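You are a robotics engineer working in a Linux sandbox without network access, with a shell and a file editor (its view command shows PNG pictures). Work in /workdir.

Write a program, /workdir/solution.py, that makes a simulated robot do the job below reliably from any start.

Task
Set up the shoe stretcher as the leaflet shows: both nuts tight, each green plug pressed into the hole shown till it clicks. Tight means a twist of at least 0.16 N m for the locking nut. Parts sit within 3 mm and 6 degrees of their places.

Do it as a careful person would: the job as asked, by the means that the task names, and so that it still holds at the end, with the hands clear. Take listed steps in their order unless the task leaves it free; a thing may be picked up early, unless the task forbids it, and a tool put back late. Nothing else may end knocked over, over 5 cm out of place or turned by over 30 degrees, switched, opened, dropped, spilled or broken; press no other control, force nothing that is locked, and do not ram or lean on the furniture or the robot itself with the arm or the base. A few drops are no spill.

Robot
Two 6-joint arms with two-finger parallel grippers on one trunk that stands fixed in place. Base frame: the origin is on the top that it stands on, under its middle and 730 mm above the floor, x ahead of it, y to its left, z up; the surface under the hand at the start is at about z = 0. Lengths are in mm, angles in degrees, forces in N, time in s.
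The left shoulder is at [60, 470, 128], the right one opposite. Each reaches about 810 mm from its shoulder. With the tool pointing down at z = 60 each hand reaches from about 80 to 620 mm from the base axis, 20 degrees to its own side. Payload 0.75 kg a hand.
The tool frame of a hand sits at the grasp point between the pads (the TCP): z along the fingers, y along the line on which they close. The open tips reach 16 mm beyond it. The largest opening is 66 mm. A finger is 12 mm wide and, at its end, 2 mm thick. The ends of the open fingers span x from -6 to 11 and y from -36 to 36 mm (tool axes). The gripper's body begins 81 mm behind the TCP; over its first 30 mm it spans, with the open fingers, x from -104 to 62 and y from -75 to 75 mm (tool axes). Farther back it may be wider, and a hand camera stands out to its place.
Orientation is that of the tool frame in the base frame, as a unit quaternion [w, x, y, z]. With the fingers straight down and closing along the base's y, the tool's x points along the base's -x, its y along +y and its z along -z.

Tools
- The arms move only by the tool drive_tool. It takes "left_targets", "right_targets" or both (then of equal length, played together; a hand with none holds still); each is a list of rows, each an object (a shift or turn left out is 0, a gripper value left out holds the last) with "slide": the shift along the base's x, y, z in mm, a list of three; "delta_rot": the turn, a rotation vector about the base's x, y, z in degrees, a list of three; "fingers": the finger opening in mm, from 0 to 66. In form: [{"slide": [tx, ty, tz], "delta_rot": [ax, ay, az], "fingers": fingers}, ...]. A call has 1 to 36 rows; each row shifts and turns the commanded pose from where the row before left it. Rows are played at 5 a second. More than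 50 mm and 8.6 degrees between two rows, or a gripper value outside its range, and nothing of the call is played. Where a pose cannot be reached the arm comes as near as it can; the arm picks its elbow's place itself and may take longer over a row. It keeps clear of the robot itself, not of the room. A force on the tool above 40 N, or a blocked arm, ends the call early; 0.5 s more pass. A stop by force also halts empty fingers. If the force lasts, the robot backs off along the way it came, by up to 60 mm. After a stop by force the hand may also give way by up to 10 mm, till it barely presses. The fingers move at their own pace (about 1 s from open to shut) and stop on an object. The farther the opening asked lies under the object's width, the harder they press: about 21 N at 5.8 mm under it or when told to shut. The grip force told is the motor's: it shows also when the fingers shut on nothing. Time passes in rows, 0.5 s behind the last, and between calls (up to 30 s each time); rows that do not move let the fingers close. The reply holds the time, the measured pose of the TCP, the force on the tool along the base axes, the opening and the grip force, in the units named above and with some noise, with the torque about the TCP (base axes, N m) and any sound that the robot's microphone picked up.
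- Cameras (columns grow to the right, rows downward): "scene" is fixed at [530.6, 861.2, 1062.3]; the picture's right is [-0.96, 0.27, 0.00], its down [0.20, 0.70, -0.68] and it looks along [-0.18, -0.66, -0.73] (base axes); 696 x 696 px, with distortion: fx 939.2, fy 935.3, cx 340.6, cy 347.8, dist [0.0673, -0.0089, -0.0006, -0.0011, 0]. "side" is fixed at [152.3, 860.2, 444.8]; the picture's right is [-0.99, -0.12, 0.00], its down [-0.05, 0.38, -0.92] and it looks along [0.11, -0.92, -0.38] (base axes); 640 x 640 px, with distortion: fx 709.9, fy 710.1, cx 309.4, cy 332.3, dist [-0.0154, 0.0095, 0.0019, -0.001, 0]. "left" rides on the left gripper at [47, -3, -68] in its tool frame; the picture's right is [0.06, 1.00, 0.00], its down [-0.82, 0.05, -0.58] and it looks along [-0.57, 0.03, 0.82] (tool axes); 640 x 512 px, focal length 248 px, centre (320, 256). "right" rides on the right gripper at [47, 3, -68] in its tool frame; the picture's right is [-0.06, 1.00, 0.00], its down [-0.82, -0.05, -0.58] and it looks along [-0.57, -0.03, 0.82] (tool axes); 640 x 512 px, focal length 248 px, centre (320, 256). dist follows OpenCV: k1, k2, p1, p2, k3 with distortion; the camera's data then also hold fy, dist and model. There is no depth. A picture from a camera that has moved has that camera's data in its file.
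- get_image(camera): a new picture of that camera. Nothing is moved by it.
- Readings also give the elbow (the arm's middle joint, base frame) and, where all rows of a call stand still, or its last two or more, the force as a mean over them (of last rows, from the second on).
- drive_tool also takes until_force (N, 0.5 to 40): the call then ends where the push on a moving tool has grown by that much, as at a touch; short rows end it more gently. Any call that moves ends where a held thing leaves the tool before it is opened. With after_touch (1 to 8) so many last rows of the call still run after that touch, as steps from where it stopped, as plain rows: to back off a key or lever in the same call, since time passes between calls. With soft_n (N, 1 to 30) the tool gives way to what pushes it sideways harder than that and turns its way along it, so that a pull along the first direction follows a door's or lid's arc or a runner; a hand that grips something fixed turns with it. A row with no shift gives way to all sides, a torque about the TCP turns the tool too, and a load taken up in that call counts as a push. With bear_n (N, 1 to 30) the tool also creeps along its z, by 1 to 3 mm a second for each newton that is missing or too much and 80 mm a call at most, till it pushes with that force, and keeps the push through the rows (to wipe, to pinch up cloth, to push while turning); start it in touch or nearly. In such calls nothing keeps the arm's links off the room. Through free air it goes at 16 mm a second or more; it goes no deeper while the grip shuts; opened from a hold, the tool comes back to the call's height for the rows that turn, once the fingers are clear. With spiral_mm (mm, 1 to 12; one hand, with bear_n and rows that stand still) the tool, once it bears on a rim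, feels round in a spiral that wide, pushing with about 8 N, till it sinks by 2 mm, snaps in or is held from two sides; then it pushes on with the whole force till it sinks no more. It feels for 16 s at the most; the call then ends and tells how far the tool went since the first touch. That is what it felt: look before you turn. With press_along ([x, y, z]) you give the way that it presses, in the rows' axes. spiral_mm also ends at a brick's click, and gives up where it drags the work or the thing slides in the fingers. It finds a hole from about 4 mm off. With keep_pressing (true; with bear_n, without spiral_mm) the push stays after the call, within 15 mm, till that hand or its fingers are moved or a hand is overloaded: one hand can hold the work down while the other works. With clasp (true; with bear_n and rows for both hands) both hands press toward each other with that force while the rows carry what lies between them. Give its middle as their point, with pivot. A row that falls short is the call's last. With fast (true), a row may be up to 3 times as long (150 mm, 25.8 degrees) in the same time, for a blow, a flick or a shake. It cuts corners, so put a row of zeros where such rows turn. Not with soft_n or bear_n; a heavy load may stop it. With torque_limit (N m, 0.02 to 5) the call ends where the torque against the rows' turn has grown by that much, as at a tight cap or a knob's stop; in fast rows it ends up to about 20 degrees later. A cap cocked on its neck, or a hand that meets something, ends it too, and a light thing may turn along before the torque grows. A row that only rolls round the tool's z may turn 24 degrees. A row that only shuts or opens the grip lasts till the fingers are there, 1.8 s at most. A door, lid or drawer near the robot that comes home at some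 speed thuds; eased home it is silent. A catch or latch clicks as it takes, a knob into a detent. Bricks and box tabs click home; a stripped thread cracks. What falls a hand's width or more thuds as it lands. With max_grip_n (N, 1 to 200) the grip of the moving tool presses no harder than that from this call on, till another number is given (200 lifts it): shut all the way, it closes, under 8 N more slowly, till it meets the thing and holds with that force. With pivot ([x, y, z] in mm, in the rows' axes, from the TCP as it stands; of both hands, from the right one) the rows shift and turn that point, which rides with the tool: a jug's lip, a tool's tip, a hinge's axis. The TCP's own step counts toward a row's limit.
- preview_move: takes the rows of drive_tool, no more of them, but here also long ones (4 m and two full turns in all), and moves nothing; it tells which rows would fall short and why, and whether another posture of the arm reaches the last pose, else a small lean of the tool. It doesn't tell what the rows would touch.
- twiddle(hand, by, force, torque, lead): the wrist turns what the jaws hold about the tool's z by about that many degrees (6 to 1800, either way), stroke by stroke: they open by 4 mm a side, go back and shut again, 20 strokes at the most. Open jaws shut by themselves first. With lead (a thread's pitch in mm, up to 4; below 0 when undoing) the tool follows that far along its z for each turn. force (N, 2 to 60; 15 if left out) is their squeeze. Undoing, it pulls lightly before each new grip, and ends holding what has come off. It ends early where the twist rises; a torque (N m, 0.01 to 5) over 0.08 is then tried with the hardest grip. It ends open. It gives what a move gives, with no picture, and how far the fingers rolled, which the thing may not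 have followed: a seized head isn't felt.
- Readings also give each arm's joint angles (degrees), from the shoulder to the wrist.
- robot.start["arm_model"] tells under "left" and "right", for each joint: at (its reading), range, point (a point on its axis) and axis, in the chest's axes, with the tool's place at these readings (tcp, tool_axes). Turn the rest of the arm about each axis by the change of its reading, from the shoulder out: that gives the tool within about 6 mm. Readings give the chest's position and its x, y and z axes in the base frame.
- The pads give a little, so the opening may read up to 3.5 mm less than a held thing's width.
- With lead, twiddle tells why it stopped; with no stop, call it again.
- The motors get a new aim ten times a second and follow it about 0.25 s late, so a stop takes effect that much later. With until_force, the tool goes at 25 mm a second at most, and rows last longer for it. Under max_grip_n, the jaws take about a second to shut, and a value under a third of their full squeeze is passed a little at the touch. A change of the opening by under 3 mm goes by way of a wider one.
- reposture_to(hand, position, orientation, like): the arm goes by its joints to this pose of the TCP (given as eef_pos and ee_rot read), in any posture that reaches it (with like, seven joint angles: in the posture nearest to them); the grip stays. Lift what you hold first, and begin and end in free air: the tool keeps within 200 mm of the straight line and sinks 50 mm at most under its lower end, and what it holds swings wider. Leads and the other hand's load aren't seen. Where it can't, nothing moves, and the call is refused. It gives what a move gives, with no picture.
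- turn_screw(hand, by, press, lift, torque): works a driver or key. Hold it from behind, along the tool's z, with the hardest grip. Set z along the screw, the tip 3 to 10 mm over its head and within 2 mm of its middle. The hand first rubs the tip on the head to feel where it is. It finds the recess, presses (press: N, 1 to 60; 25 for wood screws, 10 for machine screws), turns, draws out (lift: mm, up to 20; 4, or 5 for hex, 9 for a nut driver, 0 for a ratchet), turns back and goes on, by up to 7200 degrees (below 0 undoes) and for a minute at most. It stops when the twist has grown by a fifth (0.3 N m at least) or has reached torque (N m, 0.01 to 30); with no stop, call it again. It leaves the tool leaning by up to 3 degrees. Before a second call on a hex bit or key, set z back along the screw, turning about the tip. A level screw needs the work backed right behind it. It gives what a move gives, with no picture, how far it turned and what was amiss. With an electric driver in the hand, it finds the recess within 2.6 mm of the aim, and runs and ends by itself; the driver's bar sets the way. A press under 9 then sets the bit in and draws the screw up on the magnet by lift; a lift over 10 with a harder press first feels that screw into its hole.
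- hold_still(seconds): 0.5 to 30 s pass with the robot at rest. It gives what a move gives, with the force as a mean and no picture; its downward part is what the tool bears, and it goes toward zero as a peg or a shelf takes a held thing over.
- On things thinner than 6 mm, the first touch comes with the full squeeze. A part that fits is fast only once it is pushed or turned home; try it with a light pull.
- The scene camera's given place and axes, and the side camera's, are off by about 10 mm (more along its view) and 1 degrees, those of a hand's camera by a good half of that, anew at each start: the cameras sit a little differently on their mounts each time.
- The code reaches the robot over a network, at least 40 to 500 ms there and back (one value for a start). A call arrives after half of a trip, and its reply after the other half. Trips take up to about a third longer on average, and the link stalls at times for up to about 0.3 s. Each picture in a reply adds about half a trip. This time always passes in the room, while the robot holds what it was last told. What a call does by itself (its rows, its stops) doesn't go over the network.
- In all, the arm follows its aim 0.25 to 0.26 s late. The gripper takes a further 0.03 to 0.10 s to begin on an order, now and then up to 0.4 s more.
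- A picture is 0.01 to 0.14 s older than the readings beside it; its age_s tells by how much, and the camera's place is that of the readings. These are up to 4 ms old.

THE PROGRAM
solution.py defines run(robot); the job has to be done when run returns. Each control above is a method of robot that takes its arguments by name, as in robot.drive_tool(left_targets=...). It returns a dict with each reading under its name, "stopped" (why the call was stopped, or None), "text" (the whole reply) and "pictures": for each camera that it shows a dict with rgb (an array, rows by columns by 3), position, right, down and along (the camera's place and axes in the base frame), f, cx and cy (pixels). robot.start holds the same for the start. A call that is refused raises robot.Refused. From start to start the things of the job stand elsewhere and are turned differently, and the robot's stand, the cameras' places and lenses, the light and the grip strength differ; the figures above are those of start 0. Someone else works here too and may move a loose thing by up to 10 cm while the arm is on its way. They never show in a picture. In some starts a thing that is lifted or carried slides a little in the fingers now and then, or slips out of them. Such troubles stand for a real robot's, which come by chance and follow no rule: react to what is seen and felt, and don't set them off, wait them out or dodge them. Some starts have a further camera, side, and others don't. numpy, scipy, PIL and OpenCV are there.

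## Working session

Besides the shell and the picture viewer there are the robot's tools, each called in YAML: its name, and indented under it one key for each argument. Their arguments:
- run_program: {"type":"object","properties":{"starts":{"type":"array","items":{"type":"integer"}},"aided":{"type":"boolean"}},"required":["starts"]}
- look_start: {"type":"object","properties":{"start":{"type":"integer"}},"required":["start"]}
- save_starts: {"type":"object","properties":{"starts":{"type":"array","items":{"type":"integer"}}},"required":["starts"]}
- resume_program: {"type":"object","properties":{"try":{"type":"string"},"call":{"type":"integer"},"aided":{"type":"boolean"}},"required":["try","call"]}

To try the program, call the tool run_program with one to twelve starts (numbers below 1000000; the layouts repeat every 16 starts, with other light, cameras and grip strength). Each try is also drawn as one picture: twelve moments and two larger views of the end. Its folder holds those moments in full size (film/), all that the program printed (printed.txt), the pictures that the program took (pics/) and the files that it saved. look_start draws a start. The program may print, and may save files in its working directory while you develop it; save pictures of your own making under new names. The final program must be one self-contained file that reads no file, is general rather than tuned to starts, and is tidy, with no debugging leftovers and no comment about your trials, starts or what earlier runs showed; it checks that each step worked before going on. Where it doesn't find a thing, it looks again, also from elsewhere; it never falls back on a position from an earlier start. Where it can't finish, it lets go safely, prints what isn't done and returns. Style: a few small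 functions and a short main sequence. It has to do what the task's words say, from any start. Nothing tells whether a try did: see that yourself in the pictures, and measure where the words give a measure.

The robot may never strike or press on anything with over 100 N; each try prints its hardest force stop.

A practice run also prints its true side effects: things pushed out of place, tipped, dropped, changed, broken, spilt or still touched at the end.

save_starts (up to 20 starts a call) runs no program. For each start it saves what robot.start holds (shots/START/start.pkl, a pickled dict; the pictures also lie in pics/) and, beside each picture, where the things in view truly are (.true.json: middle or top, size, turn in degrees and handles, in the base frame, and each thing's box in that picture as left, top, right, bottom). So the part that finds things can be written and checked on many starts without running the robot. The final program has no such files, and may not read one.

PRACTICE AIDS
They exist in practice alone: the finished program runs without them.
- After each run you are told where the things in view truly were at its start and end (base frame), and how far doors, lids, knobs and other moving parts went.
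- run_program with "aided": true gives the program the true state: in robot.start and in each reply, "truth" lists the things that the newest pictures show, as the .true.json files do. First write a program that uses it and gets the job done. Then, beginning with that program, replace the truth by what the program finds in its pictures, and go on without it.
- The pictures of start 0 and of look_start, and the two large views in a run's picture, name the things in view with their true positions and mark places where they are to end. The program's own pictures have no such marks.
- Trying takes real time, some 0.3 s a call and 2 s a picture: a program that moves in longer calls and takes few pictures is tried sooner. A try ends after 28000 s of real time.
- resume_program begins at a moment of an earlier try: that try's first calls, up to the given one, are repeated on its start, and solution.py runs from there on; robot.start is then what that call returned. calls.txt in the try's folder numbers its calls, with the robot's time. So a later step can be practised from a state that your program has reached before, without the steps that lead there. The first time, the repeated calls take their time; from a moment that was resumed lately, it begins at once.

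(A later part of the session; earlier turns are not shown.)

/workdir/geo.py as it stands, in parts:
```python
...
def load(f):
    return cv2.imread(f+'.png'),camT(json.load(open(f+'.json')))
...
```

```bash
cd /workdir && cat src/h_work.py src/i_main.py devlog.py
```

```text
# ---------------------------------------------------------------- moving about and looking

def hand_at(x, y, z, yaw=0, lean=0):
    """The tool pointing down with its camera toward the robot, then leaning and turned by so many degrees."""
    return shift(x, y, z) @ turn(Z, yaw) @ turn(Y, -lean) @ DOWN


class Trouble(Exception):
    """A step went wrong in a way that calls for a fresh look."""


class Bench:
    """The two arms, and the parts as they were last seen."""

    def __init__(self, robot):
        self.arms, self.things, self.busy = [Arm(robot, "left", 1), Arm(robot, "right", -1)], [], None

    def terrain(self, without=None):
        return Terrain([thing for thing in self.things if thing is not without], self.arms[0].base)

    def park(self, arm):
        self.travel(arm, arm.base @ hand_at(300, 500 * arm.side, 260))

    def travel(self, arm, goal, opening=None):
        """Rise, cross over at the least height that clears everything, and come down to the goal."""
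        if self.busy not in (None, arm):
            self.park(self.busy)
        self.busy, terrain, points = arm, self.terrain(), hand_points(max(arm.opening, opening or 0))
        if arm.held:
            points = np.vstack([points, apply(arm.held.pose, arm.held.kind.skin)])
        near = np.linalg.norm(difference(arm.tool, goal)) < 60
        for level in (0, 72, 90, 112, 140, 180, 230)[0 if near else 1:]:
            rises = [max(0, level - apply(T, points)[:, 2].min()) for T in (arm.tool, goal)]
            ends = [shift(z=rise) @ T for rise, T in zip(rises, (arm.tool, goal))]
            path = np.array([arm.tool_at(angles, arm.errors) for angles in np.linspace(*arm.angles_for(np.array(ends)), 30)])
            if terrain.room(apply(path, points)).min() > (7 if near else 13):
                break
        stopped = rises[0] > 2 and arm.line(ends[0])
        stopped = stopped or arm.swing_to(ends[1], fingers=opening) or rises[1] > 2 and arm.line(goal)
        if stopped:
            raise Trouble(stopped)

    def look(self, arm, landmarks=BED + BOARD):
        """A picture whose pose is known from the landmarks in it."""
        screens = [(thing.kind.body, thing.pose) for thing in self.things]
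        if arm.held:
            screens.append((arm.held.kind.body, arm.tool @ arm.held.pose))
        for _ in range(3):
            picture = arm.picture()
            before = picture.camera  #D
            fit = arm.locate(picture, landmarks, screens)
            looked(arm, picture, fit, before)  #D
            if fit.support > 0.5 or fit.count < 40:
                break
            arm.doubt()
        return picture

    def view(self, arm, tool):
        self.travel(arm, tool, 66)
        return self.look(arm)

    def calibrate(self):
        """Find the bed with each arm, and learn from it what the arm's readings are worth."""
        for arm in self.arms:
            arm.line(shift(z=max(0, 250 - arm.tool[2, 3])) @ arm.tool, fingers=66)
            arm.swing_to(hand_at(300, 500 * arm.side, 260))
        for arm in self.arms:
            for x, y, yaw in ((300, 110, 0), (340, 60, -30), (260, 200, 30), (300, 110, 60)):
                arm.swing_to(hand_at(x, y * arm.side, 290, yaw * arm.side, -8))
                picture = arm.picture()
                if arm.find_mount(picture) > 0.6 and arm.find_bed(picture):
                    break
            else:
                raise Trouble(f"the {arm.name} hand does not find the bed")
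            for x, y, z, yaw, lean in ((-70, 60, 170, 50, 10), (-20, 130, 160, -70, -10), (-20, 170, 170, -170, 10)):
                arm.swing_to(hand_at(x, y * arm.side, z, yaw * arm.side, lean))
                self.look(arm)
            arm.swing_to(arm.base @ hand_at(300, 500 * arm.side, 260))

    def rounds(self, near):
        """Rounds of viewpoints: over the place where something was last, over the whole table, and from its far side."""
        arms = sorted(self.arms, key=lambda arm: arm is not self.busy)
        if near is not None:
            arm = min(arms, key=lambda arm: np.linalg.norm(apply(arm.base, arm.chain.shoulder) - near))
            yield [(arm, hand_at(min(near[0] + x, 90), near[1], 230, yaw * arm.side, 0)) for x, yaw in ((-20, 0), (20, -150))]
        for points in (((-150, 110, 250, 0, -8), (60, 130, 250, 0, 0), (60, 390, 250, 0, 0), (-130, 370, 250, 0, -8)),
                       ((-130, 140, 200, -150, 0), (110, 200, 210, -150, 10), (110, 430, 200, -150, 0), (-100, 330, 200, -150, 0))):
            yield [(arm, hand_at(x, y * arm.side, z, yaw * arm.side, lean)) for arm in arms for x, y, z, yaw, lean in points]
            arms.reverse()

    def survey(self, families, near=None):
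        """Look from more and more places, till all parts of the families are known."""
        pictures = []
        for number, viewpoints in enumerate(self.rounds(near)):
            pictures += [self.view(arm, tool) for arm, tool in viewpoints]
            for kinds in families:
                search(kinds, pictures, self.things, toppled=number > 0)
            note("  survey", number, [(t.kind.name, *t.middle.round().tolist(), round(float(t.support), 2)) for t in self.things if any(t.kind in f for f in families)])  #D
            if all(sum(thing.kind is kind for thing in self.things) == kind.count for kinds in families for kind in kinds):
                break

    def replace(self, old, new):
        """Note where a part is now, or forget it if it is not there."""
        self.things = [thing for thing in self.things if thing is not old] + [new] * bool(new.seen)
        tell("   ", old, new)  #D
        if not new.seen:
            raise Trouble(f"the {old.kind.name} is not where it was")
        return new

    def refit(self, thing, picture, spread, reaches):
        others = [other for other in self.things if other is not thing]
        return self.replace(thing, thing.fitted([picture], spread, reaches, others))

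    def inspect(self, thing):
        """Look closely at a round part from three sides, to tell how it lies."""
        terrain, ways = self.terrain(thing), list(itertools.product(range(0, 360, 20), (40, 25), (-10, 0, 10, 20)))
        tools = np.array([shift(*thing.middle) @ turn(Z, yaw) @ turn(Y, -slant) @ shift(z=165) @ turn(Y, slant - lean) @ DOWN
                          @ shift(-47, 0, 68) for yaw, slant, lean in ways])
        sights = thing.middle + np.linspace(0.12, 0.8, 12)[:, None] * (apply(tools, [(47, 0, -68)]) - thing.middle)
        extra = 20 * (terrain.room(sights).min(1) < 3) + [(40 - slant) / 4 for _, slant, _ in ways]
        arm, costs = least_strain(self.arms, shift(z=-15) @ tools, 66, terrain, 35, extra)
        yaws, chosen = np.radians([yaw for yaw, _, _ in ways]), []
        while len(chosen) < 3 and np.isfinite(costs.min()):
            chosen.append(costs.argmin())
            costs = costs + 30 * np.maximum(np.cos(yaws - yaws[chosen[-1]]) + 0.3, 0) ** 2
        if not chosen:
            raise Trouble(f"the {thing.kind.name} is out of reach")
        chosen.sort(key=lambda k: arm.angles_for(tools[k])[5] * -np.sign(arm.angles[5]))
        pictures = [self.view(arm, tools[k]) for k in chosen]
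        others = [other for other in self.things if other is not thing]
        return self.replace(thing, way_of_lying(thing.kind, pictures, thing.middle, others))


# ---------------------------------------------------------------- handling the parts

def pick(bench, arm, thing, grasp):
    """Grip the part and lift it a little."""
    kind = thing.kind
    bench.travel(arm, thing.pose @ grasp @ shift(z=-45), kind.opening)
    arm.doubt()
    for back in (15, 0):
        before, thing = thing, bench.refit(thing, bench.look(arm), (4, 4, 1, 1.5, 1.5, 4), (12, 7, 4, 2.5))
        if np.linalg.norm(difference(before.pose, thing.pose)) > 10:
            raise Trouble(f"the {kind.name} has moved")
        arm.settle(np.eye(4), thing.pose @ grasp @ shift(z=-back), 1.2 + back / 5)
    note("    at", difference(thing.pose @ grasp, arm.tool).round(1))  #D
    arm.grip(0)
    note("    shut", difference(thing.pose @ grasp, arm.tool).round(1), state(arm))  #D
    if not -4 < arm.opening - kind.width < 2:
        arm.grip(kind.opening)
        raise Trouble(f"the grip missed the {kind.name}")
    bench.things.remove(thing)
    held = inv(arm.tool) @ thing.pose
    arm.held = Thing(kind, shift(y=-apply(held, kind.pinch)[1]) @ held)
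    arm.line(shift(z=25) @ arm.tool, 0.5)


def aim(bench, arm, goal, rough):
    """Look at the held part and at where it is to go."""
    if arm.opening < arm.held.kind.width - 6:
        raise Trouble(f"the {arm.held.kind.name} slipped out")
    picture = bench.look(arm, BED if goal.caught else BED + BOARD)
    if goal.anchor:
        carried = Thing(arm.held.kind, picture.camera @ inv(arm.mount) @ arm.held.pose)
        block = goal.anchor.thing.fitted([picture], (1, 1, 0.5, 0.4, 0.4, 0.7), (4, 2.5), [carried])
        if block.seen:
            goal.anchor.thing = bench.replace(goal.anchor.thing, block)
    in_hand = copy.copy(picture)
    in_hand.camera = arm.mount
    fits = [arm.held.fitted([in_hand], (3, 1, 3, 2, 6, 2), (14, 8, 4, 2.5))] * rough
    fits += [arm.held.fitted([in_hand], (1, 0.5, 1, 1, 2, 1), (5, 3, 2.5))]
    held = max(fits, key=lambda fit: fit.support)
    tell_held(arm, picture, goal, held)  #D
    if held.seen:
        arm.held = held
    return held.seen


def seat(bench, arm, goal):
    """Lower the held part until the goal has caught it; where it meets an edge, lift it and aim again."""
    bench.travel(arm, shift(z=goal.clear + 20) @ goal.pose @ inv(arm.held.pose))
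    arm.doubt()
    for offset in ((0, 0), (0, 0), (1, 0), (-1, 0), (0, 1), (0, -1)):
        aim(bench, arm, goal, True)
        if not arm.settle(arm.held.pose, shift(z=goal.clear + 7) @ goal.pose, 2.5):
            break
        aim(bench, arm, goal, False)
        gap = arm.lower(arm.held.pose, shift(*offset) @ goal.pose, goal.caught, 12)
        note("    peck", offset, "gap %.1f" % gap, state(arm))  #D
        if gap < goal.caught + 1.8:
            if not goal.kind.round:
                arm.line(shift(z=-gap) @ arm.tool, 0.25)
                note("    down", difference(goal.pose, arm.tool @ arm.held.pose).round(1), state(arm))  #D
            return
        arm.line(shift(z=goal.clear + 14 - gap) @ arm.tool, 0.4)
    raise Trouble(f"the {goal.kind.name} does not go in")


def release(bench, arm, goal):
    """Let go, draw back, and see where the part has come to rest."""
    kind, arm.held = arm.held.kind, None
    thing = Thing(kind, goal.pose)
    bench.things.append(thing)
    arm.grip(arm.opening + 9)
    arm.line(arm.tool @ shift(z=-40), 0.5)
    arm.grip(66)
    return bench.refit(thing, bench.look(arm, BED if goal.caught else BED + BOARD), (2, 2, 3, 2, 2, 3), (12, 7, 4, 2.5))


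def recover(bench):
    """Bring the busy arm clear, and set down whatever it still holds."""
    arm = bench.busy
    held, arm.held = arm.held, None
    if held and arm.opening > held.kind.width - 6:
        arm.held, terrain = held, bench.terrain()
        places = [held.kind.resting(up, yaw, spot) for spot in terrain.level_spots(held.kind.size / 2 + 12)
                  for up in held.kind.ups[:3 if held.kind.round else 1] for yaw in range(0, 360, 30)]
        costs = strain(arm, np.array(places) @ inv(held.pose), held.kind.opening, terrain, 45)
        goal = Goal(held.kind, places[costs.argmin()], 2, 0)
        seat(bench, arm, goal)
        release(bench, arm, goal)
    elif arm.tool[2, 3] < 150:
        arm.line(arm.tool @ shift(z=-40), 0.5, fingers=max(arm.opening, 20))


def place(bench, goal, goals):
    """Bring a part to the goal, finding it anew whenever it is not where it was."""
    near = None
    for attempt in range(12):
        try:
            loose = [thing for thing in bench.things if thing.kind is goal.kind and all(thing is not g.thing for g in goals)]
            if near is not None and sum(thing.kind is goal.kind for thing in bench.things) < goal.kind.count or not loose:
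                bench.survey([[goal.kind]], near)
                near = None
                continue
            thing = max(loose, key=lambda thing: thing.middle[1] * goal.pose[1, 3])
            near = thing.middle
            if goal.kind.round and not goal.holds(thing):
                thing = bench.inspect(thing)
            if not goal.holds(thing):
                move = plan(bench.arms, thing, goal, [other for other in bench.things if other is not thing])
                if not move:
                    raise Trouble(f"the {goal.kind.name} cannot be gripped")
                arm, grasp, target = move
                note("  move t%.0f" % arm.reply["time_s"], goal.kind.name, arm.name, np.round(PLANNED, 1), thing.middle.round(), "->", target.pose[:3, 3].round(), "tilt %.0f" % thing.tilt)  #D
                pick(bench, arm, thing, grasp)
                seat(bench, arm, target)
                near = target.pose[:3, 3]
                thing = release(bench, arm, target)
            if goal.holds(thing):
                goal.thing = thing
                return True
        except Trouble as trouble:
            note("  TROUBLE", trouble)  #D
            if bench.busy.held:
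                near = bench.busy.tool[:3, 3]
            with contextlib.suppress(Trouble):
                recover(bench)
    return False


def leaning_tools(point, tool_point):
    """Poses that put a point of the tool at a point of the bed, upright or leaning, and their leans."""
    ways = list(itertools.product(range(0, 360, 15), range(-24, 25, 2)))
    return (np.array([shift(*point) @ hand_at(0, 0, 0, yaw, lean) @ shift(*-np.array(tool_point)) for yaw, lean in ways]),
            np.array([lean for _, lean in ways]))


def tighten(bench, goal):
    """Run the nut down with a light grip, then turn it slowly till it is tight."""
    tools, leans = leaning_tools(apply(goal.pose, (0, 0, 6)), (0, 0, 8))
    arm, costs = least_strain(bench.arms, tools, NUTS.opening, bench.terrain(goal.thing), 30, (leans / 3) ** 2)
    tool = tools[costs.argmin()]
    tool = tool @ turn(Z, arm.side * arm.angles_for(tool)[5] - 160)
    note("  tighten", arm.name, "lean", leans[costs.argmin()], arm.angles_for(tool).round())  #D
    bench.travel(arm, tool @ shift(z=-35), NUTS.opening)
    arm.doubt()
    bench.look(arm, BED)
    for stroke in range(10):
        if stroke == 0 or np.linalg.norm(difference(arm.tool, tool)[:3]) > 1.5:
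            arm.settle(np.eye(4), tool)
        note("    stroke", stroke, difference(tool, arm.tool).round(1))  #D
        arm.grip(0, 6)
        for k in range(2):
            arm.spin(160, 20)
            note("      spun", difference(tool, arm.tool).round(1)[:3], "lag %.1f twist %.2f" % (arm.side * (arm.angles - arm.aim)[5], arm.twist), state(arm))  #D
        arm.grip(NUTS.opening)
        arm.spin(-320, 23.5)
        goal.thing = bench.refit(goal.thing, bench.look(arm, BED), (0.5, 0.5, 2, 1, 1, 1), (6, 4, 2.5))
        if goal.thing.pose[2, 3] < 80.3 and stroke > 6:
            break
    arm.grip(0)
    for k in range(14):
        arm.spin(1 if k < 8 else 4, 5)
        note("      final", "spin %.1f lag %.1f twist %.2f" % (arm.angles[5], arm.side * (arm.angles - arm.aim)[5], arm.twist), state(arm))  #D
        if arm.twist > 0.5:
            break
    arm.spin(-2, 5)
    arm.grip(NUTS.opening)
    arm.line(arm.tool @ shift(z=-35))
    return True


def press(bench, goal):
    """Press the plug home with the nearly shut fingertips."""
    tips = shift(3.5, 0, 16.3)
    for _ in range(3):
        tools, leans = leaning_tools(apply(goal.pose, (0, 0, 21.3)), tips[:3, 3])
        arm, costs = least_strain(bench.arms, tools, 6, bench.terrain(goal.thing), 55, (leans / 6) ** 2)
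        tool = tools[costs.argmin()]
        bench.travel(arm, shift(z=30) @ tool, 50)
        picture = bench.look(arm, BED)
        goal.anchor.thing = bench.refit(goal.anchor.thing, picture, (1, 1, 0.5, 0.4, 0.4, 0.7), (4, 2.5))
        goal.thing = bench.refit(goal.thing, picture, (1.5, 1.5, 2, 2, 2, 1), (7, 4, 2.5))
        top = pose(tool[:3, :3], apply(goal.pose, (0, 0, 21.3)))
        arm.grip(6)
        arm.settle(tips, shift(z=10) @ top, 2.5)
        snaps = arm.snaps
        arm.lower(tips, top, -6, 28)
        note("    pressed", arm.snaps - snaps, state(arm))  #D
        arm.line(shift(z=30) @ arm.tool, 0.5)
        arm.grip(50)
        goal.thing = bench.refit(goal.thing, bench.look(arm, BED), (1.5, 1.5, 2, 2, 2, 1), (7, 4, 2.5))
        note("    plug at", twist_of(inv(goal.pose) @ goal.thing.pose).round(1)[:3])  #D
        if arm.snaps > snaps:
            return True
    return False


# ---------------------------------------------------------------- the job

def leaflet():
    """The goals in the leaflet's order: heel blocks, nuts, toe blocks, plugs."""
    stations = ((72, PALE_BLOCKS), (-72, DARK_BLOCKS))
    heels = [Goal(blocks[0], shift(95, y, 40), 54, 32) for y, blocks in stations]
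    nuts = [Goal(NUTS, shift(95, y, 87), 7, 2.5) for y, _ in stations]
    toes, plugs = [], []
    for y, blocks in stations:
        for kind, length, bulge in ((blocks[1], 140, -np.sign(y)), (blocks[2], 120, np.sign(y))):
            toes.append(Goal(kind, shift(10, y + 9 * bulge, 40), 8, 3))
            plugs.append(Goal(PLUGS, shift(*toe_holes(length, bulge)[int(bulge > 0)]) @ shift(z=-7), 7, 3.5, toes[-1]))
    return heels + nuts[::-1] + toes + plugs[::-1]


def run(robot):
    robot = Spy(robot)  #D
    bench, goals = Bench(robot), leaflet()
    bench.calibrate()
    bench.survey(FAMILIES)
    for goal in goals:
        done = place(bench, goal, goals)
        try:
            done = done and {NUTS: tighten, PLUGS: press}.get(goal.kind, lambda *_: True)(bench, goal)
        except Trouble as trouble:
            note("  TROUBLE", trouble)  #D
            done = False
        note("GOAL", goal.kind.name, done, "t%.0f" % bench.busy.reply["time_s"])  #D
        if not done:
            print("not done:", goal.kind.name)
    bench.park(bench.busy)


import os, pickle, time, traceback
np.set_printoptions(precision=2, suppress=True, linewidth=200)
PARTS={'long pale':(140,-1),'short pale':(120,1),'long dark':(140,1),'short dark':(120,-1)}
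SPY=[];NPIC=[0]
def note(*a):
    print(*a,file=open('log.txt','a'))
def looked(arm,picture,fit,before):
    NPIC[0]+=1
    moving=abs(arm.angles-arm.before_picture).max()
    if fit.support<.6 or moving>.3 or np.linalg.norm(difference(before,picture.camera)[:3])>3: note('      look#%d %s sup %.2f n %d'%(NPIC[0],arm.name,fit.support,fit.count),difference(before,picture.camera).round(1),'moving %.2f'%moving)
    pickle.dump(dict(n=NPIC[0],hand=arm.name,gain=arm.gain,camera=picture.camera,mount=arm.mount,opening=arm.opening,tool=arm.tool,angles=arm.angles,held=arm.held and (arm.held.kind.name,arm.held.pose),truth=SPY[0].truth,bed=SPY[0].bed,call=SPY[0].n,images=SPY[0].images,support=fit.support),open('looks.pkl','ab'))
def truth_bed(truth):
    t=[t for t in truth if 'bed' in t['name']]
    return shift(t[0]['centre'][0],t[0]['centre'][1],0)@turn(Z,t[0]['yaw']+90) if t else None
def versus(thing):
    S=SPY[0]
    if not S.truth: return ''
    P=apply(thing.pose,thing.kind.skin);c=apply(thing.pose,(thing.kind.skin.min(0)+thing.kind.skin.max(0))/2)
    C=[(apply(inv(S.bed),t['centre'])-c,t) for t in S.truth if thing.kind.name in t['name']]
    if not C: return '| unseen'
    d,t=min(C,key=lambda x:np.linalg.norm(x[0]))
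    return '| true %s t%d'%(d.round(1),t['tilt'])+(' y%d'%t['yaw'] if 'plug' not in t['name'] else '')
def tell(pre,old,new):
    note(pre,'#%d %s sup %.2f at %s t%.0f d %s'%(NPIC[0],new.kind.name,new.support,new.pose[:3,3].round(1),new.tilt,(difference(old.pose,new.pose) if not new.kind.round else new.middle-old.middle).round(1)),versus(new))
def tell_held(arm,picture,goal,held):
    T=picture.camera@inv(arm.mount)@held.pose
    note('    #%d held sup %.2f d %s off %s'%(NPIC[0],held.support,difference(arm.held.pose,held.pose).round(1),difference(goal.pose,T).round(1)),versus(Thing(held.kind,T)))
def state(a):
    r=a.reply;return 'open %.1f grip %.1f F %s'%(a.opening,r[a.name+'_grasp_force'],np.array(r[a.name+'_force']))
class Spy:
    def __init__(m,robot):
        m.r=robot;m.start=robot.start;m.Refused=robot.Refused;m.truth=robot.start.get('truth');m.n=0;m.images=0;m.bed=m.truth and truth_bed(m.truth);SPY[:]=[m]
    def __getattr__(m,name):
        def call(**k):
            m.n+=1;r=getattr(m.r,name)(**k)
            if name=='get_image':
                m.truth=r.get('truth');m.images+=1
                if m.truth and truth_bed(m.truth) is not None: m.bed=truth_bed(m.truth)
            else:
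                extra=' | '.join(l for l in r['text'].split('\n') if l.strip() and not l.startswith(('left_','right_','time_s','chest')))
                if r.get('stopped') or 'heard' in extra: note('   [%d %s t%.0f] %s'%(m.n,name,r.get('time_s',0),extra[:200]))
            return r
        return call
```

```bash
cd /workdir && cat dv.py mont.py plot.py; ls runs; ls runs/016_start18 | head; ls runs/016_start18/film
```

```text
import os
os.environ['OPENBLAS_NUM_THREADS']='1'
import glob,pickle,json,time,sys
for _f in sorted(glob.glob('/workdir/src/[a-y]_*.py')): exec(compile(open(_f).read(),_f,'exec'))
from mont import mont
np.set_printoptions(precision=2, suppress=True, linewidth=200)
def camT(p): return pose(Rotation.from_matrix(np.array([p['right'],p['down'],p['along']],float).T).as_matrix(),p['position'])
def toolT(r,h):
    q=r[h+'_ee_rot'];return pose(Rotation.from_quat([*q[1:],q[0]]).as_matrix(),r[h+'_eef_pos'])
def loadpic(f):
    d=json.load(open(f+'.json'));d['rgb']=cv2.imread(f+'.png')[...,::-1];return d
def draw(pic,items,s=1.0,pad=20,crop=False,gamma=.75):
    """items: (shape, seen_as[, screens])"""
    U=[pic.pixels(apply(it[1],outline(pic,it[0],it[1],it[2] if len(it)>2 else (),3000)[0])) for it in items]
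    im=(255*np.clip(pic.rgb[...,::-1]/255,0,1)**gamma).astype('u1');x0=y0=0
    if crop is not False:
        A=np.vstack(U) if crop is True else np.array(crop)
        if len(A):
            c=(A.min(0)+A.max(0))/2;r=int(min((A.max(0)-A.min(0)).max()/2+pad,255));x0,y0=np.clip(c-r,0,pic.size-2*r).astype(int);im=im[y0:y0+2*r,x0:x0+2*r]
    if s>20: s=s/im.shape[1]
    c=cv2.resize(im,None,fx=s,fy=s,interpolation=cv2.INTER_CUBIC)
    for k,uv in enumerate(U):
        for p in (uv-[x0,y0]+.5)*s-.5: cv2.circle(c,tuple(np.round(p*8).astype(int)),5,[(255,0,255),(255,255,0),(0,0,255),(0,255,255)][k%4],-1,cv2.LINE_AA,3)
    return c
def views(run,s):
    out=[]
    for v in pickle.load(open(f'/workdir/runs/{run:03d}_start{s}/log.pkl','rb')):
        if 'rgb' not in v: continue
        p=Picture(dict(rgb=v['rgb'],f=247.7,cx=320,cy=256),v.get('gain',1.0));p.camera=v['camera'];p.fingers=np.unpackbits(v['fingers']).reshape(512,640);v['pic']=p;out.append(v)
    return out
def crop(p,centre,r,w=400,gamma=.8):
    c=apply(inv(p.camera),centre);uv=p.pixels(c);k=r/c[2]*p.f;s=w/(2*k)
    M=np.array([[s,0,w/2-s*uv[0]],[0,s,w/2-s*uv[1]]]);im=(255*np.clip(p.rgb[...,::-1]/255,0,1)**gamma).astype('u1')
    return cv2.warpAffine(im,M,(w,w),flags=cv2.INTER_CUBIC)[::-1,::-1].copy()
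import sys,cv2,numpy as np
def mont(files,out,cols=4,w=500,labels=None):
    ims=[]
    for i,f in enumerate(files):
        im=cv2.imread(f) if isinstance(f,str) else f
        h=int(im.shape[0]*w/im.shape[1])
        im=cv2.resize(im,(w,h),interpolation=cv2.INTER_AREA if w<im.shape[1] else cv2.INTER_CUBIC)
        t=labels[i] if labels else (f[-28:] if isinstance(f,str) else str(i))
        cv2.putText(im,t,(4,14),0,0.45,(0,255,255),1)
        ims.append(im)
    H=max(i.shape[0] for i in ims)
    ims=[cv2.copyMakeBorder(i,0,H-i.shape[0],0,0,0) for i in ims]
    while len(ims)%cols: ims.append(np.zeros_like(ims[0]))
    cv2.imwrite(out,np.vstack([np.hstack(ims[r:r+cols]) for r in range(0,len(ims),cols)]))
if __name__=='__main__':
    mont(sys.argv[4:],sys.argv[1],int(sys.argv[2]),int(sys.argv[3]))
import cv2,numpy as np
COL=[(200,0,0),(0,0,220),(0,140,0),(0,150,200),(160,0,160),(100,100,0),(0,0,0)]
def plot(series,w=400,h=260,title='',dots=True):
    im=np.full((h,w,3),255,'u1');A=np.vstack([np.c_[x,y] for x,y in series]);lo,hi=A.min(0),A.max(0);hi=np.where(hi>lo,hi,lo+1)
    f=lambda x,y:np.c_[45+(np.array(x)-lo[0])/(hi[0]-lo[0])*(w-55),h-20-(np.array(y)-lo[1])/(hi[1]-lo[1])*(h-45)].round().astype(np.int32)
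    for k in np.linspace(0,1,5):
        v=lo+(hi-lo)*k;p=f([v[0]],[v[1]])[0];cv2.line(im,(45,int(p[1])),(w-10,int(p[1])),(225,)*3);cv2.putText(im,'%.2f'%v[1],(0,int(p[1])),0,.35,(0,0,0));cv2.putText(im,'%.2f'%v[0],(int(p[0])-20,h-5),0,.35,(0,0,0))
    for (x,y),c in zip(series,COL*5):
        P=f(x,y)
        if dots!='only': cv2.polylines(im,[P],False,c,1,cv2.LINE_AA)
        if dots:
            for p in P: cv2.circle(im,tuple(map(int,p)),2,c,-1)
    cv2.putText(im,title,(60,14),0,.45,(0,0,0));return im
002_start1
003_start0
004_start0
005_start1
005_start2
005_start5
005_start9
006_start2
006_start4
006_start8
007_start2
007_start20
007_start40
008_start1
008_start18
008_start2
008_start9
009_start20
010_start10
010_start2
011_start10
011_start2
012_start10
012_start2
013_start2
014_start10
014_start2
015_start16
015_start17
015_start19
015_start21
015_start22
015_start23
015_start27
015_start28
015_start30
015_start31
016_start18
016_start26
calls.txt
film
film.png
log.txt
looks.pkl
pics
printed.txt
solution.py
00_0s.png
01_82s.png
02_228s.png
03_439s.png
04_743s.png
05_1016s.png
06_1541s.png
07_2103s.png
08_2589s.png
09_3028s.png
10_3721s.png
11_4297s.png
```

```bash
cd /workdir && grep -v "lower\|spun" runs/016_start18/log.txt | awk 'NR>230' | cut -c1-170 | head -150
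```

```text
    stroke 4 [-0.3  0.   3.2 -0.  -0.3  0. ]
      look#118 left sup 0.80 n 239 [-0.1  0.2 -0.1  0.  -0.  -0. ] moving 1.07
    #118 locking nut sup 0.67 at [95.1 71.5 84.5] t1 d [ 0.  -0.1 -1.2] | true [-0.7  0.9 -2. ] t0 y176
    stroke 5 [ 0.5 -0.1  1.9 -0.1 -0.2  0. ]
      look#119 left sup 0.82 n 221 [-0.2  0.  -0.2 -0.  -0.   0. ] moving 1.04
    #119 locking nut sup 0.69 at [95.1 71.4 83.4] t1 d [-0.  -0.  -1.2] | true [-0.7  0.9 -1.9] t0 y-141
    stroke 6 [-1.7 -0.1  1.9 -0.6  0.5 -0.1]
      look#120 left sup 0.85 n 236 [-0.1  0.1  0.2 -0.  -0.   0. ] moving 0.73
    #120 locking nut sup 0.70 at [95.2 71.2 82.9] t1 d [ 0.1 -0.2 -0.5] | true [-0.8  1.1 -2.4] t0 y-76
    stroke 7 [-0.8 -0.1  0.8 -0.5  0.3  0.3]
   [1161 drive_tool t1546] left joints allow a turn about the tool's z of: [180.0, -170.0] | stops so far: 1, the hardest at 40 N | stopped in row 9 (left hand): the held
      look#121 left sup 0.52 n 308 [-0.   1.9  2.5  0.1  0.   0.2] moving 1.36
    #121 locking nut sup 0.33 at [96.3 70.6 80.4] t0 d [ 1.  -0.7 -2.5] | true [-2.   2.5  0.1] t0 y-78
  TROUBLE the locking nut is not where it was
GOAL locking nut False t1555
  move t1555 long pale toe block left [ 0.1  0.   0.  -0. ] [ 30. 188.  37.] -> [10. 63. 40.] tilt 0
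    #122 long pale toe block sup 0.16 at [100.  206.1  10.4] t0 d [ 0.2 -1.3 -0.3  0.3  0.1 -3.2] | true [-10.5   6.3   1.3] t0 y-90
  TROUBLE the long pale toe block is not where it was
      look#124 left sup 0.75 n 355 [-2.4  0.5  0.1 -0.   0.3  0.3] moving 0.60
  survey 0 [('long pale toe block', 22.0, 198.0, 41.0, 0.89)]
  move t1574 long pale toe block left [ 0.1  0.1  0.  -0. ] [ 22. 198.  41.] -> [10. 63. 40.] tilt 2
    #125 long pale toe block sup 1.03 at [ 94.9 221.   15.1] t1 d [ 3.3  0.7 -1.  -0.4 -0.1  0. ] | true [-6.9 -1.2 -2. ] t0 y-90
    #126 long pale toe block sup 1.01 at [ 95.4 221.6  13.7] t1 d [ 0.5  0.5 -1.4 -0.5  0.3  0.2] | true [-7.6 -1.6 -1.2] t0 y-90
    at [-0.4  0.6  0.   0.1  0.  -0.4]
    shut [-1.1  0.9 -2.2  0.3  0.4 -0.4] open 36.4 grip 21.5 F [ 0.1 -0.6  2.8]
      look#127 left sup 0.70 n 200 [-3.6 -1.8 -1.1 -0.   0.2  0. ] moving 0.20
    #127 held sup 0.94 d [ 0.2 -0.3  0.2  0.5  0.  -0. ] off [-4.6 -2.9 31.9 -0.9 -0.4 -0.3] | true [-1.4 -0.3 -0.6] t1 y-93
    #128 held sup 0.95 d [-0.  -0.1  0.   0.1 -0.   0.1] off [ 0.  -0.6 13.9 -0.5  0.4 -0. ] | true [-1.6  0.2 -0.4] t0 y-93
    peck (0, 0) gap 3.1 open 36.4 grip 21.0 F [ 1.7 -1.6  2.1]
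    down [0.2 0.1 0.1 0.1 1.4 0.3] open 36.4 grip 21.4 F [-0.4  2.3  3.5]
    #129 long pale toe block sup 1.02 at [11.  62.9 40.5] t0 d [ 1.  -0.1  0.5  0.2 -0.3 -0.1] | true [-1.2  0.   0. ] t0 y-93
GOAL long pale toe block True t1622
  move t1622 short pale toe block left [ 0.6  0.   0.6 -0. ] [ 40. 267.  37.] -> [10. 81. 40.] tilt 0
      look#130 left sup 0.64 n 214 [-0.4  2.9  0.8  0.  -0.2 -0. ] moving 0.12
    #130 short pale toe block sup 0.24 at [104.6 253.7  13.3] t1 d [ 4.9  5.   2.1 -0.7 -1.4  1.5] | true [-19.1   5.4   0.1] t0 y-90
  TROUBLE the short pale toe block is not where it was
      look#132 left sup 0.70 n 362 [ 0.6  0.2 -0.6 -0.   0.   0.1] moving 0.51
  survey 0 [('short pale toe block', 26.0, 278.0, 39.0, 1.03)]
  move t1640 short pale toe block left [ 0.6  0.   0.6 -0. ] [ 26. 278.  39.] -> [10. 81. 40.] tilt 0
    #133 short pale toe block sup 1.03 at [ 88.6 263.1  13. ] t0 d [1.5 1.5 0.3 0.  0.  0. ] | true [-3.3 -2.5 -1. ] t0 y-90
      look#134 left sup 0.41 n 103 [-0.1 -0.  -0.1  0.   0.  -0. ] moving 0.15
      look#135 left sup 0.40 n 102 [-0. -0. -0.  0.  0. -0.] moving 0.01
      look#136 left sup 0.39 n 102 [-0. -0. -0.  0.  0. -0.] moving 0.04
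    #136 short pale toe block sup 1.01 at [ 88.6 263.   13.2] t1 d [-0.  -0.   0.3 -0.4  0.1 -0.1] | true [-3.3 -2.7 -1.2] t0 y-90
    at [-0.1  0.4 -0.8 -0.2 -0.2  0.2]
    shut [-0.3  0.4 -1.1 -0.4 -0.1 -0. ] open 36.2 grip 21.3 F [-1.4  0.   4.1]
    #137 held sup 0.92 d [ 0.2  0.4 -0.3 -0.4 -0.2 -0.1] off [-2.3 -3.9 30.8  0.2 -0.6 -0. ] | true [-0.6 -0.7 -1.1] t1 y-93
    #138 held sup 0.94 d [-0.  0.  0. -0. -0.  0.] off [-0.6  0.5 12.5  0.1  0.2 -0.3] | true [ 0.  -0.2 -0.6] t0 y-93
    peck (0, 0) gap 2.3 open 36.2 grip 21.1 F [-0.8  0.   1.5]
    down [-0.1 -0.4  2.1  0.2  0.4 -0.2] open 36.2 grip 20.8 F [-1.2  1.   3.7]
    #139 short pale toe block sup 1.03 at [ 9.8 80.9 40.7] t0 d [-0.2 -0.1  0.7  0.3  0.1 -0. ] | true [-0.2 -0.3 -0.8] t0 y-93
GOAL short pale toe block True t1685
  move t1312 long dark toe block right [ 0.  0.  0. -0.] [  30. -189.   37.] -> [ 10. -63.  40.] tilt 0
      look#140 right sup 0.43 n 360 [-0.6 -0.6 -0.5 -0.1  0.3 -0.2] moving 0.05
      look#141 right sup 0.44 n 357 [-0. -0. -0. -0.  0. -0.] moving 0.01
      look#142 right sup 0.44 n 362 [-0. -0. -0. -0.  0. -0.] moving 0.02
    #142 long dark toe block sup 1.04 at [ 100.2 -204.4   11.8] t0 d [ 0.4  3.3  1.4 -0.2 -0.6  0.5] | true [8.5 7.6 0.8] t0 y-90
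      look#143 right sup 0.57 n 269 [ 5.4  2.5 -3.8 -0.3  0.1  0.9] moving 0.06
    #143 long dark toe block sup 0.83 at [ 103.4 -201.9    9.9] t2 d [ 3.2  2.5 -1.9 -2.1  0.1  0.6] | true [5.4 4.9 3.3] t0 y-90
    at [ 0.4 -0.7 -0.5 -0.6 -0.1  0.1]
    shut [ 0.8 -0.5 -0.3 -0.6 -0.2  0.1] open 36.1 grip 20.8 F [-3.5 -2.2  3.3]
    #144 held sup 0.91 d [-1.8  0.9  0.9 -1.1  0.1 -0.3] off [ 3.7  1.  34.6  1.3 -0.6  0.8] | true [-2.   1.4  0.9] t2 y-91
    #145 held sup 0.91 d [-0.2  0.4  0.4 -0.5 -0.  -0.1] off [-0.4  1.4 16.5  0.5  0.3  0.7] | true [-2.4  0.3  1.1] t1 y-91
    peck (0, 0) gap 1.6 open 36.1 grip 20.7 F [-0.6 -3.5  2.5]
    down [ 0.6 -1.7 -0.7 -0.4  0.8 -0.3] open 36.1 grip 21.0 F [-2.6 -7.6  3. ]
    #146 long dark toe block sup 1.02 at [ 11.1 -62.9  40.8] t1 d [ 1.1  0.1  0.8 -0.5 -0.4 -0.1] | true [-1.7 -0.6 -0. ] t0 y-93
GOAL long dark toe block True t1742
  move t1742 short dark toe block right [ 0.6  0.   0.6 -0. ] [  40. -268.   37.] -> [ 10. -81.  40.] tilt 0
    #147 short dark toe block sup 0.00 at [ 100.3 -246.7   10.4] t0 d [ 0.6  2.  -0.7 -0.2  0.2  2. ] | true [11.4 11.   1.2] t0 y-90
  TROUBLE the short dark toe block is not where it was
  survey 0 [('short dark toe block', 52.0, -258.0, 39.0, 1.03)]
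  move t1760 short dark toe block right [ 0.6  0.   0.6 -0. ] [  52. -258.   39.] -> [ 10. -81.  40.] tilt 1
    #150 short dark toe block sup 1.04 at [ 110.7 -236.8   13.6] t1 d [-0.1 -0.7 -0.   0.2  0.3  0.2] | true [ 0.9  2.7 -0.8] t0 y-90
    #151 short dark toe block sup 1.03 at [ 110.2 -236.9   13. ] t1 d [-0.5 -0.1 -0.6 -0.   0.1 -0. ] | true [ 1.3  2.8 -0.3] t0 y-90
    at [-0.3 -0.5 -0.1  0.1  0.  -0.1]
    shut [-0.7 -0.4 -0.8 -0.1  0.  -0.2] open 36.2 grip 20.5 F [-1.9 -0.9  3. ]
      look#152 right sup 0.52 n 52 [ 0.1  1.  -1.1 -0.3  0.2  0.2] moving 0.11
    #152 held sup 0.89 d [ 0.1 -0.6  0.3  0.8  0.1  0.2] off [-1.4  0.7 29.2 -1.   0.2  0.2] | true [-0.7  0.2 -0.5] t1 y-93
    #153 held sup 0.86 d [-0.  -0.1 -0.   0.2 -0.1  0. ] off [ 0.9 -0.2 17.1 -0.1 -0.1  0. ] | true [-0.7  0.5 -0.9] t1 y-93
    peck (0, 0) gap 3.4 open 36.2 grip 21.2 F [ 0.3 -0.2  2.4]
    down [-0.4 -0.3  0.6 -1.1  1.2  0.1] open 36.2 grip 20.5 F [0.5 0.3 4.5]
    #154 short dark toe block sup 1.00 at [  9.1 -80.9  40.6] t0 d [-0.9  0.1  0.6 -0.3  0.1  0. ] | true [ 0.9  1.1 -0.7] t0 y-93
GOAL short dark toe block True t1809
      look#155 right sup 0.34 n 262 [ 1.1 -0.4  0.2  0.1 -0.1 -0.2] moving 0.21
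      look#156 right sup 0.35 n 263 [ 0. -0.  0.  0. -0. -0.] moving 0.02
      look#157 right sup 0.35 n 260 [ 0. -0.  0.  0. -0. -0.] moving 0.02
      look#158 right sup 0.45 n 260 [ 0.  0.  0.  0. -0. -0.] moving 0.09
      look#159 right sup 0.54 n 252 [-7.2 -1.5 -0.6  0.2  0.3 -1.8] moving 0.03
      look#160 right sup 0.84 n 287 [-5.9 -2.5  0.4  0.   0.7 -0.7] moving 0.31
    #160 plug sup 1.05 at [ -55.5 -345.3   11.5] t0 d [ 2.2 -0.3 -2. ] | true [15.3  5.7  0.6] t0
  move t1832 plug right [ 0.7  0.1  0.6 -7.5] [ -56. -345.   26.] -> [-34. -97.  73.] tilt 0
      look#161 right sup 0.50 n 233 [ 1.6  1.2  0.3  0.2 -0.4 -0.1] moving 0.11
    #161 plug sup 1.05 at [ -50.7 -345.6   11.4] t0 d [ 4.8 -0.3 -0.1] | true [10.4  6.   0.7] t0
      look#162 right sup 0.53 n 161 [-0.1  0.4  0.4  0.   0.  -0.2] moving 0.15
    #162 plug sup 1.05 at [ -50.7 -345.7   11.5] t0 d [ 0.  -0.1  0.2] | true [10.4  6.1  0.6] t0
    at [-0.3  0.3 -0.8  0.1  0.2 -0.2]
    shut [ 0.4  0.4 -1.   0.2  0.  -0.3] open 18.6 grip 21.6 F [-2.4 -1.5  0.5]
      look#163 right sup 0.31 n 96 [-0.3  0.1 -0.2 -0.1 -0.3  0.4] moving 0.10
      look#164 right sup 0.30 n 95 [-0.  0. -0. -0. -0.  0.] moving 0.02
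      look#165 right sup 0.33 n 98 [-0.  0. -0. -0. -0.  0.] moving 0.01
    #165 held sup 1.03 d [ 0.4 -0.1  3.5  0.1 -2.2  0.1] off [-0.3  1.2 25.3  1.3 -2.1  0.4] | true [-0.9  5.8 -1.3] t0
      look#166 right sup 0.33 n 92 [-0.  0. -0. -0. -0.  0.] moving 0.18
      look#167 right sup 0.59 n 95 [ 0.5  4.6 -1.1 -0.2  0.1  1.7] moving 0.02
    #167 short dark toe block sup 0.93 at [ 10.4 -81.3  40.2] t0 d [ 1.3 -0.3 -0.5  0.5 -0.3 -0.5] | true [-0.   1.1  0.3] t0 y-93
    #167 held sup 1.03 d [-0.  -0.  -0.  -0.1 -0.1  0.1] off [-0.7  7.3 15.8 -0.4  0.1  2. ] | true [-0.8  0.8  0. ] t2
    peck (0, 0) gap 4.0 open 18.6 grip 21.1 F [-1.3 -4.5  5.1]
    #168 plug sup 1.04 at [-33.2 -96.1  78. ] t0 d [-0.3  1.1  5.8] | true [ 0.2  0.1 -1.9] t3
      look#169 right sup 0.28 n 304 [ 1.7 -0.1  0.2  0.2 -0.1 -0.6] moving 0.14
      look#170 right sup 0.29 n 302 [ 0. -0.  0.  0. -0. -0.] moving 0.02
      look#171 right sup 0.30 n 304 [ 0. -0.  0.  0. -0. -0.] moving 0.02
      look#172 right sup 0.51 n 154 [-0.9 -2.4  0.1  0.1 -0.3  0.1] moving 0.28
      look#173 right sup 0.56 n 176 [-2.4 -1.5  0.3  0.1  0.3 -0.6] moving 0.30
    #173 plug sup 1.05 at [-103.1 -342.2   11.9] t0 d [ 9.   0.1 -0.9] | true [7.7 2.7 0.2] t0
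  move t1927 plug right [ 3.1  0.1  3.  -7.5] [-103. -342.   26.] -> [-33. -97.  72.] tilt 0
    #174 plug sup 1.03 at [ -98.9 -342.2   12.6] t0 d [4.2 0.  0.7] | true [ 3.5  2.7 -0.5] t0
      look#175 right sup 0.66 n 160 [-0.1 -0.1 -0.1 -0.  -0.1 -0. ] moving 0.38
    #175 plug sup 1.03 at [ -99.2 -342.5   13.3] t0 d [-0.3 -0.4  0.7] | true [ 3.8  3.  -1.2] t0
    at [-0.7 -0.4 -0.9 -0.2 -0.   0.1]
    shut [-0.7 -0.4 -0.9 -0.2 -0.   0.1] open 18.6 grip 21.3 F [-1.8 -0.5  1.2]
      look#176 right sup 0.33 n 169 [-0.9 -0.2 -1.3 -0.3  0.3  0. ] moving 0.15
      look#177 right sup 0.35 n 177 [-0. -0. -0. -0.  0.  0.] moving 0.01
      look#178 right sup 0.35 n 177 [-0. -0. -0. -0.  0.  0.] moving 0.01
    #178 held sup 0.88 d [ 1.   0.2  0.4 -0.1 -0.1 -0. ] off [-2.3 -0.5 29.7  0.4 -0.4  0.1] | true [-0.9  4.6 -0.8] t2
   [1443 drive_tool t1957] right joints allow a turn about the tool's z of: [160.0, -180.0] | heard: snap | stops so far: 1, the hardest at 40 N
      look#179 right sup 0.34 n 166 [-0. -0. -0. -0.  0.  0.] moving 0.08
      look#180 right sup 0.76 n 192 [-0.6  4.1  0.1 -0.1 -0.   0.8] moving 0.07
    #180 short dark toe block sup 0.83 at [ 10.2 -81.7  40.5] t0 d [-0.2 -0.5  0.3  0.2  0.1 -0. ] | true [ 0.2  0.7 -0.1] t0 y-93
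    #180 held sup 0.88 d [-0.4 -0.2 -0.7 -0.1  0.   0. ] off [-2.3  6.5 20.  -0.3 -0.6  1.1] | true [ 0.1  0.2 -0.4] t2
    peck (0, 0) gap 20.0 open 18.6 grip 20.8 F [-2.1  3.7 17.7]
    #181 short dark toe block sup 0.83 at [ 10.3 -81.7  40.6] t1 d [0.1 0.1 0.2 0.2 0.  0.2] | true [ 0.1 -0.  -0.2] t1 y-93
    #181 held sup 0.89 d [ 0.2  0.1 -0.5 -0.3 -0.   0.1] off [-2.6  5.9 20.6 -0.9 -0.4  0.9] | true [ 0.4 -0.  -0.2] t3
      look#182 right sup 0.84 n 162 [ 0.1 -0.1  0.3 -0.   0.   0. ] moving 0.32
    #182 short dark toe block sup 0.92 at [ 10.5 -81.7  41. ] t1 d [ 0.2 -0.1  0.3 -0.1 -0.1  0.1] | true [ 0.8  0.1 -0.5] t0 y-93
    #182 held sup 0.35 d [ 0.1  0.1 -0.2 -0.   0.1 -0. ] off [-3.9  2.9 16.5 -0.6 -1.3  0.7] | true [0.7 1.  2.6] t9
    peck (0, 0) gap 16.3 open 18.7 grip 21.3 F [-7.3  5.3 23. ]
    #183 short dark toe block sup 0.88 at [ 10.6 -81.8  41.1] t1 d [ 0.1 -0.1  0.1  0.4  0.1 -0. ] | true [ 0.7  0.4 -0.5] t1 y-93
    #183 held sup 0.83 d [-0.9 -0.  -3.7  0.   0.2 -0. ] off [-2.6  1.7 21.2 -1.6 -1.2  0.6] | true [ 0.3  0.4 -0.2] t9
    #184 short dark toe block sup 0.86 at [ 10.6 -81.8  41.4] t1 d [-0.  -0.   0.4 -0.2 -0.1  0. ] | true [ 0.7  0.3 -0.9] t0 y-93
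    #184 held sup 0.78 d [-0.3 -0.1 -0.8 -0.   0.1  0. ] off [ 2.1  0.9 20.   0.7 -0.   0. ] | true [-0.4 -0.3 -0.3] t2
    peck (1, 0) gap 20.0 open 18.7 grip 20.9 F [-5.   2.1 21.8]
    #185 short dark toe block sup 0.84 at [ 10.7 -81.8  41.6] t1 d [ 0.1 -0.   0.2 -0.1 -0.   0. ] | true [ 0.6  0.3 -1.1] t0 y-93
    #185 held sup 0.81 d [ 0.4 -0.  -0.3 -0.   0.7  0.1] off [ 2.  -0.6 20.3 -0.1  0.9 -0.1] | true [-0.5  0.1 -0.8] t2
      look#186 right sup 0.88 n 146 [-0.  -0.1 -0.  -0.1  0.  -0. ] moving 0.31
    #186 short dark toe block sup 0.84 at [ 10.6 -81.8  41.8] t1 d [-0.   0.   0.1 -0.1 -0.1  0. ] | true [ 0.7  0.3 -1.2] t0 y-93
    #186 held sup 0.42 d [ 0.2  0.2  0.3 -0.   0.2  0. ] off [ 2.4 -1.1 17.2  0.9  0.8 -0.1] | true [ 0.2 -0.2  2.2] t2
    peck (-1, 0) gap 17.5 open 18.7 grip 21.0 F [ 0.1 -2.  26.1]
    #187 short dark toe block sup 0.83 at [ 10.7 -81.9  41.9] t1 d [ 0.  -0.   0.1 -0.1 -0.  -0.1] | true [ 0.7  0.2 -1.2] t0 y-93
    #187 held sup 0.87 d [-0.2  0.  -2.9  0.1  0.8 -0. ] off [ 1.5 -2.2 20.7  0.1  1.9 -0.2] | true [-0.1 -0.4 -1.4] t3
    #188 short dark toe block sup 0.85 at [ 10.7 -81.8  42. ] t1 d [ 0.1  0.1  0.1  0.  -0.1  0. ] | true [ 0.7  0.1 -1.3] t0 y-93
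    #188 held sup 0.42 d [-0.6  0.1 -0.5  0.  -0.1 -0. ] off [ 0.5  0.9 17.2  0.6  0.4  0. ] | true [ 0.1 -0.6  3. ] t5
```

```bash
cd /workdir && tail -40 runs/016_start18/printed.txt | cut -c1-260; python3 -c "
import pickle
f=open('runs/016_start18/looks.pkl','rb')
for i in range(12): v=pickle.load(f)
for t in v['truth']: print(t)
"
```

```text
not done: dark heel block
not done: locking nut
not done: locking nut
not done: plug
{'name': 'long pale toe block', 'centre': [380.0, 183.0, 38.0], 'size': [37.0, 140.0, 52.0], 'yaw': -90.0, 'tilt': 0, 'foot_top_z': [12.0, 64.0]}
{'name': 'short pale toe block', 'centre': [390.0, 262.0, 38.0], 'size': [37.0, 120.0, 52.0], 'yaw': -90.0, 'tilt': 0, 'foot_top_z': [12.0, 64.0]}
{'name': 'pale heel block', 'centre': [412.0, 350.0, 32.0], 'size': [52.0, 64.0, 40.0], 'yaw': -90.0, 'tilt': 0, 'foot_top_z': [12.0, 52.0]}
{'name': 'long dark toe block', 'centre': [380.0, -193.0, 38.0], 'size': [37.0, 140.0, 52.0], 'yaw': -90.0, 'tilt': 0, 'foot_top_z': [12.0, 64.0]}
{'name': 'short dark toe block', 'centre': [390.0, -272.0, 38.0], 'size': [37.0, 120.0, 52.0], 'yaw': -90.0, 'tilt': 0, 'foot_top_z': [12.0, 64.0]}
{'name': 'dark heel block', 'centre': [412.0, -360.0, 32.0], 'size': [52.0, 64.0, 40.0], 'yaw': -90.0, 'tilt': 0, 'foot_top_z': [12.0, 52.0]}
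{'name': 'bunion plug', 'centre': [148.0, 259.0, 11.0], 'size': [20.0, 20.0, 22.0], 'yaw': 152.0, 'tilt': 0, 'foot_top_z': [0.0, 22.0]}
{'name': 'bunion plug', 'centre': [154.0, 77.0, 11.0], 'size': [20.0, 20.0, 22.0], 'yaw': 34.0, 'tilt': 0, 'foot_top_z': [0.0, 22.0]}
{'name': 'locking nut', 'centre': [208.0, 224.0, 20.0], 'size': [30.0, 30.0, 16.0], 'yaw': 4.0, 'tilt': 0, 'foot_top_z': [12.0, 28.0]}
{'name': 'bunion plug', 'centre': [238.0, -347.0, 23.0], 'size': [20.0, 20.0, 22.0], 'yaw': 122.0, 'tilt': 0, 'foot_top_z': [12.0, 34.0]}
{'name': 'bunion plug', 'centre': [293.0, -350.0, 23.0], 'size': [20.0, 20.0, 22.0], 'yaw': 70.0, 'tilt': 0, 'foot_top_z': [12.0, 34.0]}
{'name': 'locking nut', 'centre': [142.0, -192.0, 8.0], 'size': [30.0, 30.0, 16.0], 'yaw': -130.0, 'tilt': 0, 'foot_top_z': [0.0, 16.0]}
{'name': 'shoe stretcher bed', 'centre': [350.0, -5.0, 53.0], 'size': [270.0, 280.0, 82.0], 'yaw': -90.0, 'tilt': 0, 'foot_top_z': [12.0, 94.0]}
{'name': 'cream work board', 'centre': [350.0, -5.0, 12.0], 'size': [840.0, 310.0, 24.0], 'yaw': -90.0, 'tilt': 0, 'foot_top_z': [0.0, 24.0]}
{'name': 'shoe stretcher leaflet', 'centre': [620.0, 90.0, 133.0], 'size': [420.0, 193.0, 265.0], 'yaw': -90.0, 'tilt': 0, 'foot_top_z': [0.0, 265.0]}
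```

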